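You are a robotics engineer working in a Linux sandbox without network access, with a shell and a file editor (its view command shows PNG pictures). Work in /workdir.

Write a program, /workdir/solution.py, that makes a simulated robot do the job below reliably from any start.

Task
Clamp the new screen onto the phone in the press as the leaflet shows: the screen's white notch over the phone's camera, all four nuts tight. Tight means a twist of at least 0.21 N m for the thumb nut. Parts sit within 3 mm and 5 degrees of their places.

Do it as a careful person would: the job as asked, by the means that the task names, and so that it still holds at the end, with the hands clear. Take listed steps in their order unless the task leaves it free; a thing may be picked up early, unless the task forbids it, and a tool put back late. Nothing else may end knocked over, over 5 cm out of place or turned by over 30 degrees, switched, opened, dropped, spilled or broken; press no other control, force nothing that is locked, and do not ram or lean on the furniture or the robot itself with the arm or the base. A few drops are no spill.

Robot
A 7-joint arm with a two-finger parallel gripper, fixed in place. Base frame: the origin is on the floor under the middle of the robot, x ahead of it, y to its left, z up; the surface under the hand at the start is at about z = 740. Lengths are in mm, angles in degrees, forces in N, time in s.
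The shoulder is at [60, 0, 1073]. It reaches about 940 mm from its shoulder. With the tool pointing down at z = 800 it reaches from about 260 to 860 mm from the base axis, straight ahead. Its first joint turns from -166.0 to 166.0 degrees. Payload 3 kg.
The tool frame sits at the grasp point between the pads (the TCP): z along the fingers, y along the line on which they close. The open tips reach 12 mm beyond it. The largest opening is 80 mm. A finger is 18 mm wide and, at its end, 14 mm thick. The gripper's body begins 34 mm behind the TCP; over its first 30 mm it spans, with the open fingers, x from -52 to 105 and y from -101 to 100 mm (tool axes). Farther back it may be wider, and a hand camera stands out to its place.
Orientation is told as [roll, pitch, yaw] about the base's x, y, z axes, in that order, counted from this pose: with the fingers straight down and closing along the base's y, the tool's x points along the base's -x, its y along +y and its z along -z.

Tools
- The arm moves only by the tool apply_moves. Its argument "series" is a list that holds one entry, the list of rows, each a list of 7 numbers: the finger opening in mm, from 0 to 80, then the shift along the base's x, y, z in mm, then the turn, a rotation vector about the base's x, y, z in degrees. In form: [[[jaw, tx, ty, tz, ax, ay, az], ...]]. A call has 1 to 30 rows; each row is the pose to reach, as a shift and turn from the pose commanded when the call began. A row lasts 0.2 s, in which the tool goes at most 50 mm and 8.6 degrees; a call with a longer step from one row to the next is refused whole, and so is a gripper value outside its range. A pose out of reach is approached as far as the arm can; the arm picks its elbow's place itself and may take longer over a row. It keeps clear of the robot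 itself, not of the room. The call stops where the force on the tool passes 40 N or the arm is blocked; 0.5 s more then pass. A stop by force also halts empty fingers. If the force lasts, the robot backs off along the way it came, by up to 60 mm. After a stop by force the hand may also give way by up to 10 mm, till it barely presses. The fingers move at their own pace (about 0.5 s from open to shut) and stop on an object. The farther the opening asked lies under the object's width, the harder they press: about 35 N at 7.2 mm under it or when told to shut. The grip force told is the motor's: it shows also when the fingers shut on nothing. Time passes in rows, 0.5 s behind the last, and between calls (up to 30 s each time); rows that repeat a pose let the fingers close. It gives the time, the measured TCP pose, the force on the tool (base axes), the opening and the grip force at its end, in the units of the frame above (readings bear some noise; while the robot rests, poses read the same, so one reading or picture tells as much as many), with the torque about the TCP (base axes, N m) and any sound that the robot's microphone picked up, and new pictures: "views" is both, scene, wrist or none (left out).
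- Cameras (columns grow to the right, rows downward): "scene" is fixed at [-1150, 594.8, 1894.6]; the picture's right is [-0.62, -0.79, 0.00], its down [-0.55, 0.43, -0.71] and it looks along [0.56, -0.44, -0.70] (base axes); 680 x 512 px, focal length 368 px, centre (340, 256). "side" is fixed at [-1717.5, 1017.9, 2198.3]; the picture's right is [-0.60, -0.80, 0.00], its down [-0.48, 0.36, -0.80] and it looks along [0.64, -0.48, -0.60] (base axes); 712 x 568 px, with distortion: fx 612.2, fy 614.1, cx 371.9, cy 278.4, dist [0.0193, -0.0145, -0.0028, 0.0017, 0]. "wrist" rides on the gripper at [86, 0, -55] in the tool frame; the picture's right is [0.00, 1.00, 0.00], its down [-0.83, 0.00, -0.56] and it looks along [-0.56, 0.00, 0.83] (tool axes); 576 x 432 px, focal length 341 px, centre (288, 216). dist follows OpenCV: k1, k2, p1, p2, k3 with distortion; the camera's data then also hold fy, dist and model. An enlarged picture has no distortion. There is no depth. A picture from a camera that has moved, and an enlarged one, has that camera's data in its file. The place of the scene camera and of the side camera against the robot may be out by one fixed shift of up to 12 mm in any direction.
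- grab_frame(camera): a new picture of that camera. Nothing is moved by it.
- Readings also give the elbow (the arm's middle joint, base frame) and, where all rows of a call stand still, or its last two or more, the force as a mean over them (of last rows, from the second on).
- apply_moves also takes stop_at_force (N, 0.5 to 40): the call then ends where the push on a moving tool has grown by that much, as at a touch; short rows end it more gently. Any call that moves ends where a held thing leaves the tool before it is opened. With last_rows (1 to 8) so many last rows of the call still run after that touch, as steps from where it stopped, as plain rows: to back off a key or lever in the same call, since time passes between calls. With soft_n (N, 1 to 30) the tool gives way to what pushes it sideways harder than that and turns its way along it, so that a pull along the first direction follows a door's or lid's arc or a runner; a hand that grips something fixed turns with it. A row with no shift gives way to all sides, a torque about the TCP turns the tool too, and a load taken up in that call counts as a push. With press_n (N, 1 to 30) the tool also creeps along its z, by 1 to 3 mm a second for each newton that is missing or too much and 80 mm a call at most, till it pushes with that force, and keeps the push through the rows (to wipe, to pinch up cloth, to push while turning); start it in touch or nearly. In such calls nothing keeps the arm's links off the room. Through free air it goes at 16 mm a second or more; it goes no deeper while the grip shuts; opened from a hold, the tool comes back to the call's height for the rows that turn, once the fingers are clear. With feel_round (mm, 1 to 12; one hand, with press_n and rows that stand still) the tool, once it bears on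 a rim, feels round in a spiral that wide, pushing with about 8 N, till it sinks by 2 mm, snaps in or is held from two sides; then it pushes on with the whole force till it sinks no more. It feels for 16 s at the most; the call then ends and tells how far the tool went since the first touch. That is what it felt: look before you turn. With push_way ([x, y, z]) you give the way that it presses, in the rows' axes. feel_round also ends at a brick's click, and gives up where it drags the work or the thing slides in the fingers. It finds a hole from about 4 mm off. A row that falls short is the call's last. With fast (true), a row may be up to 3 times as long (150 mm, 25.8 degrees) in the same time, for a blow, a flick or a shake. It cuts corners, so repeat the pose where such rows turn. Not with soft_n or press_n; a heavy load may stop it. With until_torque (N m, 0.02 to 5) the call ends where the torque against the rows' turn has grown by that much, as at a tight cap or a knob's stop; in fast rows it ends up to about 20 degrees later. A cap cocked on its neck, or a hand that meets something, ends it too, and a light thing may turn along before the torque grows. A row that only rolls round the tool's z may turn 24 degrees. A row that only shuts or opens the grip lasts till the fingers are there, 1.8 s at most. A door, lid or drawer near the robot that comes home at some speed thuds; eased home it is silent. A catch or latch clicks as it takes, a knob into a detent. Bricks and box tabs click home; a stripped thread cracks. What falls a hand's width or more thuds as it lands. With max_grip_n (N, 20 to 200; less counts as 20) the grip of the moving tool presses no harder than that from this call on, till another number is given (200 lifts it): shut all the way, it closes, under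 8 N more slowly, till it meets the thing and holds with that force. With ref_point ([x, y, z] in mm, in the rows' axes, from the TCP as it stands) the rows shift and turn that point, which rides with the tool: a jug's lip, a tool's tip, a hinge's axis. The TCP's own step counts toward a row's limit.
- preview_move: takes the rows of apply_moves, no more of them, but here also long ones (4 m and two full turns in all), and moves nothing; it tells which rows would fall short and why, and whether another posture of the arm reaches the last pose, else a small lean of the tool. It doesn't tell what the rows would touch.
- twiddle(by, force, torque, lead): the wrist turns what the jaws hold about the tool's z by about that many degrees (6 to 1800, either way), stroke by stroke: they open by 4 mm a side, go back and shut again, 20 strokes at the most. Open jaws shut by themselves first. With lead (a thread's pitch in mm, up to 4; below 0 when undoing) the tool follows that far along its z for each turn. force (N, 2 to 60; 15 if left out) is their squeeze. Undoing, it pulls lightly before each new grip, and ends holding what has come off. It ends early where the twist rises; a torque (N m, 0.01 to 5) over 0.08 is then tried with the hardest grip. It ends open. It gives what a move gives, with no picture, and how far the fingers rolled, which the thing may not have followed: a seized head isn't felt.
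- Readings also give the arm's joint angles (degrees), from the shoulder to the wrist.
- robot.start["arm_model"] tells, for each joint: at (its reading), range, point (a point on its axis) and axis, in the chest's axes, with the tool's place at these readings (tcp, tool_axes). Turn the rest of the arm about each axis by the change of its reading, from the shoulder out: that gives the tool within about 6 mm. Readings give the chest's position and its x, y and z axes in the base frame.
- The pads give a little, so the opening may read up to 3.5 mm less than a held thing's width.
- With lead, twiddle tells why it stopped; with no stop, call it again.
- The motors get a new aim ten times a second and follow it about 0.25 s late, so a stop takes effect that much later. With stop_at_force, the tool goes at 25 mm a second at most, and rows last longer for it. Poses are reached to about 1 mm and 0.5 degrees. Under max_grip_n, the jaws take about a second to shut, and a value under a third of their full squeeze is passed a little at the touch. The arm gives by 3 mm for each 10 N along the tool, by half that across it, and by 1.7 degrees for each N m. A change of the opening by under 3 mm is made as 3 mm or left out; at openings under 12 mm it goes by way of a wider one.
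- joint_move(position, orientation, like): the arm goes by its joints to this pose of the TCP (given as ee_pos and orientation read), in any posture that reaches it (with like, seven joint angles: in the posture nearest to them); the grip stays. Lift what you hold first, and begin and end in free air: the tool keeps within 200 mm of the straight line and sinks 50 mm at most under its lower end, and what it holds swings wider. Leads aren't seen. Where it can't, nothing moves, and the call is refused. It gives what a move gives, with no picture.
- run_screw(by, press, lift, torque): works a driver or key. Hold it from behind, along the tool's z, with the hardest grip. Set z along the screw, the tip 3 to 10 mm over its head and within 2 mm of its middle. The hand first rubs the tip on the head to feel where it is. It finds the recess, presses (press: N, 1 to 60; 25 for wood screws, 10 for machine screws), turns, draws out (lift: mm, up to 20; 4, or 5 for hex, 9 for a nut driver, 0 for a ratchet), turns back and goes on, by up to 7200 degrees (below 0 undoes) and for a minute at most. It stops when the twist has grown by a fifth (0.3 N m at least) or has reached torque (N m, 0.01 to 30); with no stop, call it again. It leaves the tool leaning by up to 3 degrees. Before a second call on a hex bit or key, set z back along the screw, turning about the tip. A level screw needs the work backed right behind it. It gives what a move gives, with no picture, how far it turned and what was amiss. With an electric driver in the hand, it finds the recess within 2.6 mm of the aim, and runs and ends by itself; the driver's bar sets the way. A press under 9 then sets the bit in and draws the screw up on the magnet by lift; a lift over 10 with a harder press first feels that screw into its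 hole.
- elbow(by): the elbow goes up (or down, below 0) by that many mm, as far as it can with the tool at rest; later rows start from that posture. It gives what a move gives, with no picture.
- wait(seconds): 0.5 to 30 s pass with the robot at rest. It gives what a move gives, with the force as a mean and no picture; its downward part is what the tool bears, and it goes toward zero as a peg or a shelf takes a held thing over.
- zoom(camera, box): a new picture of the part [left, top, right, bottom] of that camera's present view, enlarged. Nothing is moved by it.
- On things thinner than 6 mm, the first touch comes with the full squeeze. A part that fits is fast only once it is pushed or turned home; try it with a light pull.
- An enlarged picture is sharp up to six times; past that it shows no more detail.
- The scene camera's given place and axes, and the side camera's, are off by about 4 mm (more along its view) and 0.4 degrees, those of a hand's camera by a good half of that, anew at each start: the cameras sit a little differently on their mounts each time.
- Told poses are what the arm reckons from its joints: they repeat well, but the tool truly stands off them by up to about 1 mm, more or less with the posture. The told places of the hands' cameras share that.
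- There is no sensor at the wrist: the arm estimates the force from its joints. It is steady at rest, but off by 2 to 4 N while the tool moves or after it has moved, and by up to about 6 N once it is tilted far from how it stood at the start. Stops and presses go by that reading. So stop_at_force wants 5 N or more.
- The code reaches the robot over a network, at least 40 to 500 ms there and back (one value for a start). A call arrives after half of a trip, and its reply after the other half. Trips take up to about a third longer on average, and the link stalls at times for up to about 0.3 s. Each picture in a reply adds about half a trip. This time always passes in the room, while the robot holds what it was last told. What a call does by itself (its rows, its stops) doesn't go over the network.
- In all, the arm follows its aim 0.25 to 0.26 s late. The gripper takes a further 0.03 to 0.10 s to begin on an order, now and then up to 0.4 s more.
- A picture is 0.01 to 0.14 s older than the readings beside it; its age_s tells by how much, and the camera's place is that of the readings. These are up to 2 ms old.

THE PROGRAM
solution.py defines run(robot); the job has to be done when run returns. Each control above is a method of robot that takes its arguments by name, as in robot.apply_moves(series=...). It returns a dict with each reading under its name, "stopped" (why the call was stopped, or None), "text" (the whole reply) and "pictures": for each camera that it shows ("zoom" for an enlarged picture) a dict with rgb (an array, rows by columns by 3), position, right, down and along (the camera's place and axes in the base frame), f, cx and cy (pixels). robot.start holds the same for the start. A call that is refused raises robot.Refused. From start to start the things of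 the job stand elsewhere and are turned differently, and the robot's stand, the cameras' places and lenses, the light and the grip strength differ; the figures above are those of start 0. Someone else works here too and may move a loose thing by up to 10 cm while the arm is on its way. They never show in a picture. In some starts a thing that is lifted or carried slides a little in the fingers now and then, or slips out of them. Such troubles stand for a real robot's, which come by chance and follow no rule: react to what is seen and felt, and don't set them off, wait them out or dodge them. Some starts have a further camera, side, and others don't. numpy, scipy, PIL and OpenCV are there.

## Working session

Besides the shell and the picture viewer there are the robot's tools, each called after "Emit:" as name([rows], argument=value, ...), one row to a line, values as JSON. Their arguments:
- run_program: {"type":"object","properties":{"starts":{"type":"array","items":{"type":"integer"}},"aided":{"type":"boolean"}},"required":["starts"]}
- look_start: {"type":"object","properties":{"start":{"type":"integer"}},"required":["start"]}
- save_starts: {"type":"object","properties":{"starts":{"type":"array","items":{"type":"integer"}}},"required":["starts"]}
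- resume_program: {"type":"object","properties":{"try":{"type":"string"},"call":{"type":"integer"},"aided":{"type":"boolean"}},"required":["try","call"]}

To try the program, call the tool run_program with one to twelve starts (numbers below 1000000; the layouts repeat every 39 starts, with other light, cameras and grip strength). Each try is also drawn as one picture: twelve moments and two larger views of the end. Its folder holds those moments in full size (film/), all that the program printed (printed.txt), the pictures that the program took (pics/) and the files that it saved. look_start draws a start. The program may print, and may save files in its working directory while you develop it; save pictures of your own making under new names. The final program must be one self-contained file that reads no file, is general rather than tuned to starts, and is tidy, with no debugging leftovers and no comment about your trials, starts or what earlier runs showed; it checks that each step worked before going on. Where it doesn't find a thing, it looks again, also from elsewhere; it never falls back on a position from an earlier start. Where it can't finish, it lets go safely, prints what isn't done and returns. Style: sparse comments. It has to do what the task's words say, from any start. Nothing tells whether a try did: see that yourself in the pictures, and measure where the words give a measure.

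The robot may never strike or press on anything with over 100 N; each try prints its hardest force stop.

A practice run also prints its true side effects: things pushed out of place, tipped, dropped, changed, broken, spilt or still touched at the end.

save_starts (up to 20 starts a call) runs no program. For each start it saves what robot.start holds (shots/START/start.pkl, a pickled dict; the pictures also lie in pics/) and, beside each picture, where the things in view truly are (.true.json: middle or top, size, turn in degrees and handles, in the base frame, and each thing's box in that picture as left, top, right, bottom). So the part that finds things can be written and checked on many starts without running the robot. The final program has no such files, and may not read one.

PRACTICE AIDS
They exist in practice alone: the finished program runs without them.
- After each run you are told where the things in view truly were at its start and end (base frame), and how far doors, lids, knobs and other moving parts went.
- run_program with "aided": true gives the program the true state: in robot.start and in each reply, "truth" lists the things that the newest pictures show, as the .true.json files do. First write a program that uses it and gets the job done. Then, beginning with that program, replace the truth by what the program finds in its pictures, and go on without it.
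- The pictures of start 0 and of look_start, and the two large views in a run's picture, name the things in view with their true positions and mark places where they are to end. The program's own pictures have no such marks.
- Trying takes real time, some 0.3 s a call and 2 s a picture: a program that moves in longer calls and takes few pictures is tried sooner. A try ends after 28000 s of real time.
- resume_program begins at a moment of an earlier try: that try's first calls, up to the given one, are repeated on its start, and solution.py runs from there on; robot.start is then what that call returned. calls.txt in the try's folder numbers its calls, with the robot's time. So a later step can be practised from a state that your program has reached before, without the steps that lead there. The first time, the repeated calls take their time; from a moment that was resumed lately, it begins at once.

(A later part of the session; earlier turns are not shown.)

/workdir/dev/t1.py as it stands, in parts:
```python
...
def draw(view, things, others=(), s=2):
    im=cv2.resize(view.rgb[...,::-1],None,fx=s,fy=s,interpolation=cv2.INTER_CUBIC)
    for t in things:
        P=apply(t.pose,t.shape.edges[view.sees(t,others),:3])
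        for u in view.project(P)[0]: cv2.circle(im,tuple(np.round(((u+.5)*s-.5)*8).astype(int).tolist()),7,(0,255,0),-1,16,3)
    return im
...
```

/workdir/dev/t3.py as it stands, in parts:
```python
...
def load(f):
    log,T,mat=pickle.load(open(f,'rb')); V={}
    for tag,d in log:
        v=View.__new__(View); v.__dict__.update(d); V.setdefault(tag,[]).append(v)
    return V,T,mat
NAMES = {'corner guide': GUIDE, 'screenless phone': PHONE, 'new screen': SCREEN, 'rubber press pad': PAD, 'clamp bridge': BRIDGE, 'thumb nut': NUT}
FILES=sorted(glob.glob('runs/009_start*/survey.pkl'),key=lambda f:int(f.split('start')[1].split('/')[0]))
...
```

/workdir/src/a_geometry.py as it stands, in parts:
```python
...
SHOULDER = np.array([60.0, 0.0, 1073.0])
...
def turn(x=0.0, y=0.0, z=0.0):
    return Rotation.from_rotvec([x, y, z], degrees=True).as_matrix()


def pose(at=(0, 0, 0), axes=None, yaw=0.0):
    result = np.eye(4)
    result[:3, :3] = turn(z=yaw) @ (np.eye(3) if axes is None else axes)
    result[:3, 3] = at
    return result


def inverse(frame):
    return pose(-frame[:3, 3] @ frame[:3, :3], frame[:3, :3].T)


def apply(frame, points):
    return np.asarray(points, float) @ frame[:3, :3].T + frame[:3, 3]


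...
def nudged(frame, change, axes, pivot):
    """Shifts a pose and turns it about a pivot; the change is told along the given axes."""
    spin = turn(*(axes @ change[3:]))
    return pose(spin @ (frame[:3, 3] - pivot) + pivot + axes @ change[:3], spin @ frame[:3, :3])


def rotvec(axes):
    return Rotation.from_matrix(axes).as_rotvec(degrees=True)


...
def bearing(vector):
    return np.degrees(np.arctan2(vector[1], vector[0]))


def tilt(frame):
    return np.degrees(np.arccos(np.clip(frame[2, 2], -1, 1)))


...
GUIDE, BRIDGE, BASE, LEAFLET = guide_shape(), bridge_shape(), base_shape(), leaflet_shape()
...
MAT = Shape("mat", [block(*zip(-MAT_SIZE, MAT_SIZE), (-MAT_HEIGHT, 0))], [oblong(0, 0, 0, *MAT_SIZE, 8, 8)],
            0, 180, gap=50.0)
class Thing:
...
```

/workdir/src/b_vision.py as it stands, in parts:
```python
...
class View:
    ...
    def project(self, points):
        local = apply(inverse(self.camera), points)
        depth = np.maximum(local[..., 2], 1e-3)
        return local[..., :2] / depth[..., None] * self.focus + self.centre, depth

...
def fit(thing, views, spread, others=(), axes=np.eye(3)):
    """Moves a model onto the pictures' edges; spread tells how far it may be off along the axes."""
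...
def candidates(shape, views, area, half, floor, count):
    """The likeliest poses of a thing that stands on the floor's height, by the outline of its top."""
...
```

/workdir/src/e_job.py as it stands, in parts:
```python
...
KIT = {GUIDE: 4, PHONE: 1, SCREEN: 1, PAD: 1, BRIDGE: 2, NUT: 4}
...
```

View /workdir/tmp/m.png

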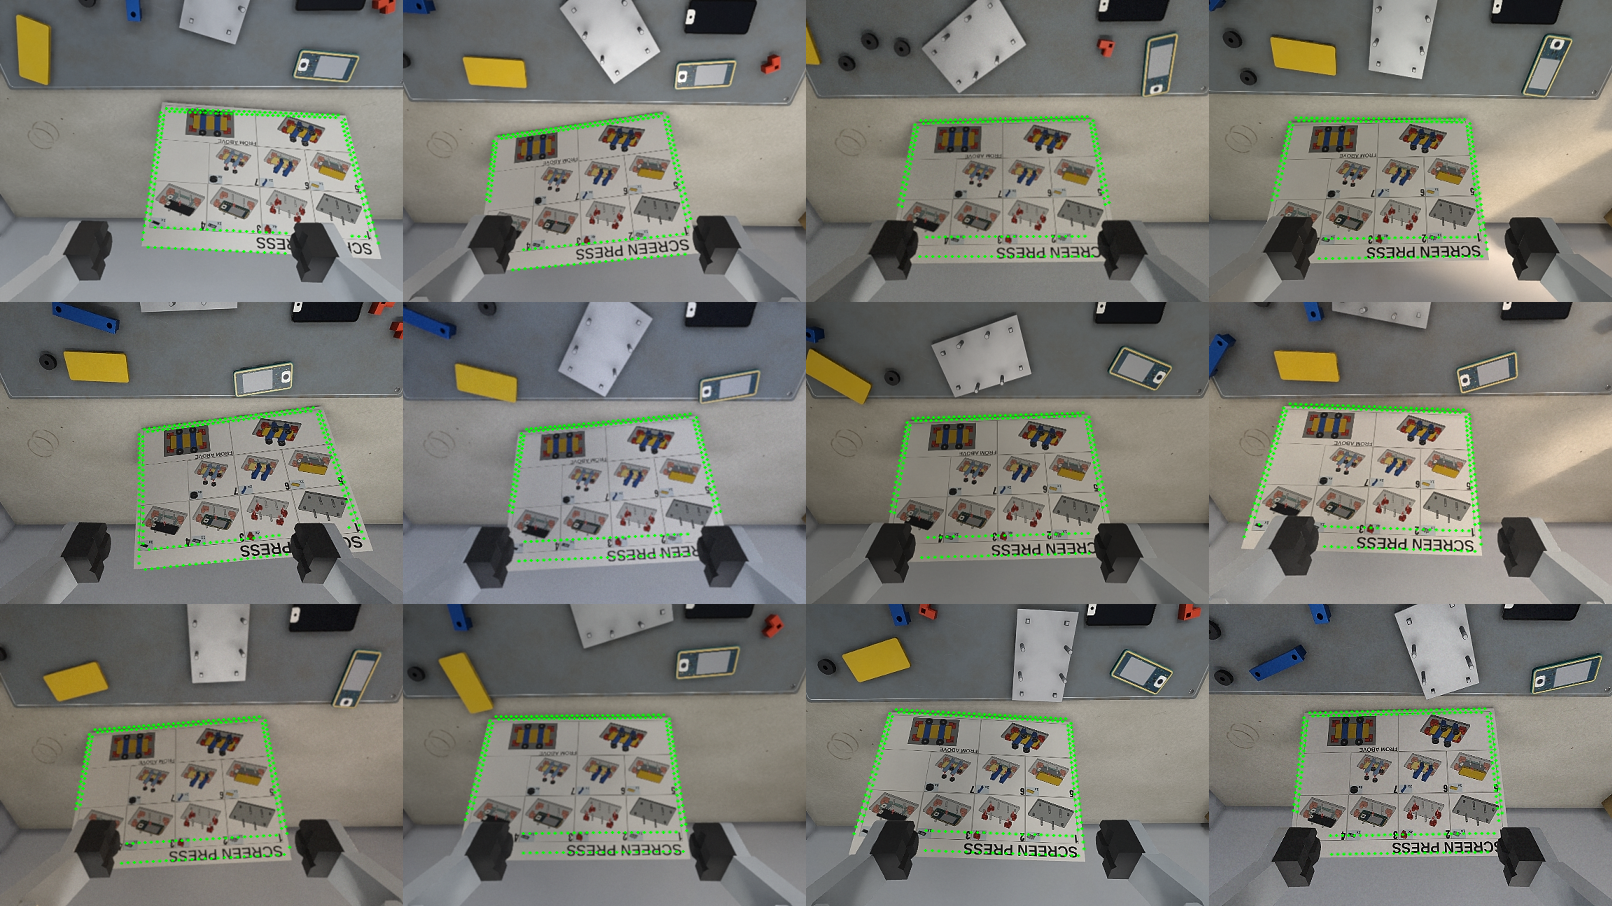

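```bash
cd /workdir; cat > dev/t4.py <<'E'
from t3 import *
ims=[]
for f in FILES:
    V,T,m=load(f); t=time.time()
    c=candidates(MAT,V['survey']+V['leaf'],m,(80,60),746,1)[0]
    mat=fit(c,V['survey'],(5,5,1e-3,1e-4,1e-4,.7))
    if mat.pose[:3,1]@(mat.middle-SHOULDER)<0: mat.pose=mat.pose@pose(yaw=180)
    sc=[x for x in T if x['name']=='new screen'][0]
    r=[fit(Thing(LEAFLET,mat.pose@pose((x,y,-6),yaw=a)),V['leaf'],(20,10,1e-3,.3,1e-4,3),axes=mat.pose[:3,:3]) for x,y,a in product((-100,-35,30,95),(200,220,240),(-6,0,6))]
    r.sort(key=lambda x:-x.match); L=inverse(mat.pose)@r[0].pose
    tr=[x['centre'] for x in T if 'leaf' in x['name']]
    print(f[9:17],f'{mat.match:.2f}',apply(inverse(mat.pose),sc['centre']),np.array([x.match for x in r[:4]]),L[:3,3],rotvec(L[:3,:3]),r[0].middle,f'{time.time()-t:.1f}s')
    ims.append(draw(V['leaf'][0],r[:1],s=0.7))
cv2.imwrite('tmp/m.png',np.vstack([np.hstack(ims[k:k+4]) for k in (0,4,8)]))
E
python3 dev/t4.py
cat > dev/t5.py <<'E'
from t3 import *
for f in FILES:
    V,T,m=load(f); t=time.time(); s=f[9:17]
    for name,shape in NAMES.items():
        tr=[x for x in T if x['name']==name]
        c=candidates(shape,V['survey'],m,(510,240),746.5,KIT[shape]+4)
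        r=[fit(x,V['survey'],(3,3,1.5,1,1,4)) for x in c]
        good=[];bad=[]
        for x in tr:
            near=[y for y in r if np.linalg.norm(y.middle-x['centre'])<6]
            good.append((max([y.match for y in near],default=0),x['tilt']))
        bad=[y.match for y in r if min(np.linalg.norm((y.middle-x['centre'])[:2])-np.hypot(*x['size'][:2])/2 for x in T if x['name'] in NAMES or 'base' in x['name'])>0]
        s+=f" | {shape.name[-5:]} "+' '.join(f'{g*100:.0f}'+(f'({tl})' if tl else '') for g,tl in sorted(good)[:2])+f' /{max(bad,default=0)*100:.0f}'
    print(s,f'{time.time()-t:.1f}s')
E
python3 dev/t5.py
```

```text
start0/s 0.84 [-213.57   -0.18    9.  ] [0.79 0.79 0.79 0.68] [-110.4   217.17   -5.35] [-0.5  -0.03 -4.75] [449.73 712.8  868.47] 2.0s
start1/s 0.78 [-215.66    0.59    9.  ] [0.73 0.73 0.68 0.67] [ 54.47 227.3   -5.98] [-0.02  0.    9.53] [631.35 683.08 868.47] 1.8s
start2/s 0.75 [-217.99    3.03    9.  ] [0.68 0.68 0.68 0.68] [ 14.25 234.54  -6.11] [0.08 0.   1.12] [545.16 706.35 868.47] 1.8s
start5/s 0.79 [-212.94    1.99    9.  ] [0.69 0.69 0.69 0.67] [ 59.61 235.36  -5.97] [-0.03 -0.    2.25] [645.04 680.58 868.47] 1.7s
start7/s 0.76 [-210.27    3.38    9.  ] [0.67 0.65 0.65 0.64] [-52.96 224.75  -5.73] [-0.21  0.    7.52] [515.1  793.45 868.47] 1.8s
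start9/s 0.60 [-217.53   -3.78    9.  ] [0.73 0.73 0.73 0.73] [-15.76 225.94  -5.98] [-0.01  0.    6.15] [482.41 767.17 868.47] 1.7s
start13/ 0.82 [-210.57    0.32    9.  ] [0.75 0.75 0.75 0.74] [ 28.77 219.52  -5.56] [-0.34 -0.02  1.85] [435.4  728.92 868.47] 1.8s
start15/ 0.86 [-215.1     0.09    9.  ] [0.82 0.82 0.82 0.82] [ 85.13 200.52  -4.74] [-0.96 -0.05 -2.68] [906.5   41.35 868.47] 1.8s
start16/ 0.72 [-210.53    3.1     9.  ] [0.76 0.76 0.76 0.76] [ 71.58 226.71  -5.81] [-0.15 -0.01  4.46] [607.89 705.21 868.47] 1.9s
start19/ 0.74 [-223.12   -1.11    9.  ] [0.78 0.78 0.78 0.78] [ 40.96 223.56  -5.64] [-0.27 -0.01 -0.12] [779.03 180.46 868.47] 2.0s
start23/ 0.76 [-215.85   -1.59    9.  ] [0.8  0.79 0.79 0.79] [ 48.14 209.05  -4.85] [-0.88  0.05 -4.21] [630.19 664.78 868.47] 2.0s
start24/ 0.81 [-214.05    4.18    9.  ] [0.68 0.68 0.67 0.67] [ 20.37 213.95  -5.54] [-0.35 -0.02  2.09] [673.01 691.43 868.47] 2.0s
start0/s | guide 53(27) 91 /0 | phone 95 /0 | creen 98 /0 | s pad 92 /0 | ridge 85(4) 94 /0 | b nut 89 92 /41 6.6s
start1/s | guide 88 94 /0 | phone 93 /0 | creen 96 /0 | s pad 92 /0 | ridge 84 93 /34 | b nut 86 88 /58 6.0s
start2/s | guide 89 89 /0 | phone 96 /0 | creen 93 /0 | s pad 96 /33 | ridge 93 93 /0 | b nut 81 84 /0 5.7s
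start5/s | guide 92 93 /0 | phone 96 /0 | creen 99 /49 | s pad 94 /0 | ridge 95 99 /0 | b nut 92 93 /58 5.5s
start7/s | guide 94 94 /0 | phone 96 /0 | creen 99 /0 | s pad 98 /0 | ridge 91 95 /60 | b nut 90 93 /0 5.6s
start9/s | guide 62(18) 86 /0 | phone 80 /0 | creen 93 /0 | s pad 93 /0 | ridge 88 89 /44 | b nut 82 86 /52 5.5s
start13/ | guide 66(20) 71(22) /0 | phone 94 /0 | creen 99 /0 | s pad 96 /0 | ridge 90 97 /0 | b nut 89 92 /0 5.8s
start15/ | guide 72(18) 84 /0 | phone 97 /0 | creen 95 /45 | s pad 99 /0 | ridge 88 92 /0 | b nut 87 89 /49 5.6s
start16/ | guide 62(13) 85 /0 | phone 85 /0 | creen 89 /35 | s pad 87 /0 | ridge 77 81 /0 | b nut 75 77 /48 5.6s
start19/ | guide 65(18) 84 /0 | phone 93 /38 | creen 91 /0 | s pad 96 /0 | ridge 85 91 /0 | b nut 78 86 /0 5.4s
start23/ | guide 68(18) 89 /0 | phone 96 /50 | creen 92 /0 | s pad 98 /0 | ridge 85 97(4) /0 | b nut 92 96 /56 5.1s
start24/ | guide 93 93 /0 | phone 97 /0 | creen 99 /0 | s pad 99 /0 | ridge 93 96 /0 | b nut 88 90 /46 5.4s
```

```bash
cd /workdir; cat > dev/t6.py <<'E'
from t3 import *
ims=[]
for f in FILES:
    V,T,m=load(f); t=time.time(); s=f[9:17]
    tl=[x for x in T if x['tilt']>2 and 'leaf' not in x['name']]
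    for x,v in zip(tl,V.get('tilted',[])):
        shape=NAMES[x['name']]
        for views in (V['survey'],[v]):
            t=time.time()
            c=candidates(shape,views,pose(x['centre']),(40,40),746.5,3)
            r1=max((fit(y,views,(4,4,3,12,12,6)) for y in c),key=lambda y:y.match); t1=time.time()-t
            r2=max((fit(Thing(shape,nudged(y.pose,np.r_[0,0,-2,turn(z=a)@(18,0,0)],np.eye(3),y.middle)),views,(4,4,3,7,7,7)) for y in c[:1] for a in range(0,360,60)),key=lambda y:y.match)
            print(s,x['tilt'],x['yaw'],np.array([y.match for y in c]),*[f"| {r.match:.2f} {r.middle-x['centre']} {tilt(r.pose):.0f} {bearing(r.pose[:3,0]):.0f}" for r in (r1,r2)],f'{t1:.1f} {time.time()-t-t1:.1f}')
        im=draw(v,[r2],s=2); u=(v.project(r2.middle)[0]*2).astype(int); ims.append(im[max(u[1]-150,0):,max(u[0]-150,0):][:300,:300])
ims=[cv2.resize(i,(300,300)) for i in ims]; ims+=[ims[0]*0]*(10-len(ims))
cv2.imwrite('tmp/m.png',np.vstack([np.hstack(ims[k:k+5]) for k in (0,5)]))
E
python3 dev/t6.py
```

```text
start0/s 27 1.0 [0.58 0.55 0.44] | 0.91 [-0.73 -0.05  0.35] 25 2 | 0.92 [-0.73 -0.14  0.29] 24 3 0.2 0.3
start0/s 27 1.0 [0.82 0.58 0.55] | 0.77 [-5.53 -1.65  2.46] 18 9 | 0.94 [-0.39 -0.66  0.56] 26 1 0.1 0.1
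start0/s 4 -96.0 [0.93 0.52] | 0.85 [0.47 1.09 2.25] 5 174 | 0.87 [ 2.03 -2.59 -3.47] 10 177 0.1 0.2
start0/s 4 -96.0 [0.87 0.49] | 0.95 [0.42 2.13 0.95] 7 174 | 0.95 [0.4  2.14 0.9 ] 7 174 0.1 0.1
start9/s 18 -133.0 [0.74 0.18 0.15] | 0.91 [-1.93  0.18 -0.11] 15 -132 | 0.91 [-1.92  0.56 -1.02] 15 -132 0.1 0.2
start9/s 18 -133.0 [0.8  0.28] | 0.90 [-2.19 -1.09  0.52] 17 -132 | 0.89 [-2.21 -1.1   0.42] 17 -132 0.1 0.1
start13/ 22 0.0 [0.81 0.49 0.47] | 0.95 [-0.88 -0.04  1.12] 21 1 | 0.95 [-0.88 -0.05  1.09] 21 1 0.2 0.3
start13/ 22 0.0 [0.87 0.6  0.47] | 0.99 [-0.39 -0.17  0.37] 21 1 | 1.00 [-0.4   0.02  0.42] 22 -0 0.1 0.1
start13/ 20 57.0 [0.75 0.51] | 0.98 [-0.97 -0.95  0.1 ] 19 57 | 0.98 [-0.98 -0.94  0.09] 19 57 0.1 0.3
start13/ 20 57.0 [0.89 0.64 0.54] | 0.84 [-3.35 -0.42 -2.61] 14 58 | 0.96 [-0.31 -1.08  1.01] 20 58 0.1 0.1
start15/ 18 154.0 [0.81 0.54 0.48] | 0.94 [-0.73 -1.03  1.55] 17 153 | 0.94 [-0.73 -1.01  1.49] 17 153 0.2 0.2
start15/ 18 154.0 [0.85 0.57 0.52] | 0.96 [ 0.03 -0.35  0.57] 17 154 | 0.96 [ 0.03 -0.33  0.5 ] 17 154 0.1 0.1
start16/ 13 -30.0 [0.7  0.53 0.3 ] | 0.84 [ 0.62  3.2  -1.33] 12 -29 | 0.85 [ 0.82  3.79 -2.56] 12 -29 0.1 0.2
start16/ 13 -30.0 [0.66 0.52 0.4 ] | 0.93 [-0.08  2.25  0.56] 13 -30 | 0.93 [-0.13  2.32  0.46] 13 -30 0.1 0.1
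start19/ 18 16.0 [0.71 0.49 0.39] | 0.86 [ 0.18 -1.02  1.02] 16 16 | 0.87 [ 0.21 -1.01  1.08] 16 16 0.2 0.3
start19/ 18 16.0 [0.86 0.56 0.53] | 0.93 [ 0.28 -0.98  0.54] 17 16 | 0.93 [ 0.27 -0.96  0.48] 17 16 0.1 0.1
start23/ 18 -167.0 [0.76 0.5  0.5 ] | 0.93 [1.38 1.49 1.86] 19 -168 | 0.94 [1.36 1.51 1.67] 19 -168 0.2 0.3
start23/ 18 -167.0 [0.86 0.57 0.53] | 0.86 [-1.24  0.1  -0.38] 11 -165 | 1.00 [1.68 0.52 0.91] 18 -168 0.1 0.1
start23/ 4 -140.0 [0.91] | 0.96 [-0.2  -0.09  2.41] 4 130 | 0.97 [-0.25 -0.21  1.9 ] 4 130 0.1 0.3
start23/ 4 -140.0 [0.96] | 0.95 [ 0.52 -0.26  1.9 ] 4 130 | 0.96 [3.82 2.3  0.69] 14 129 0.1 0.1
```

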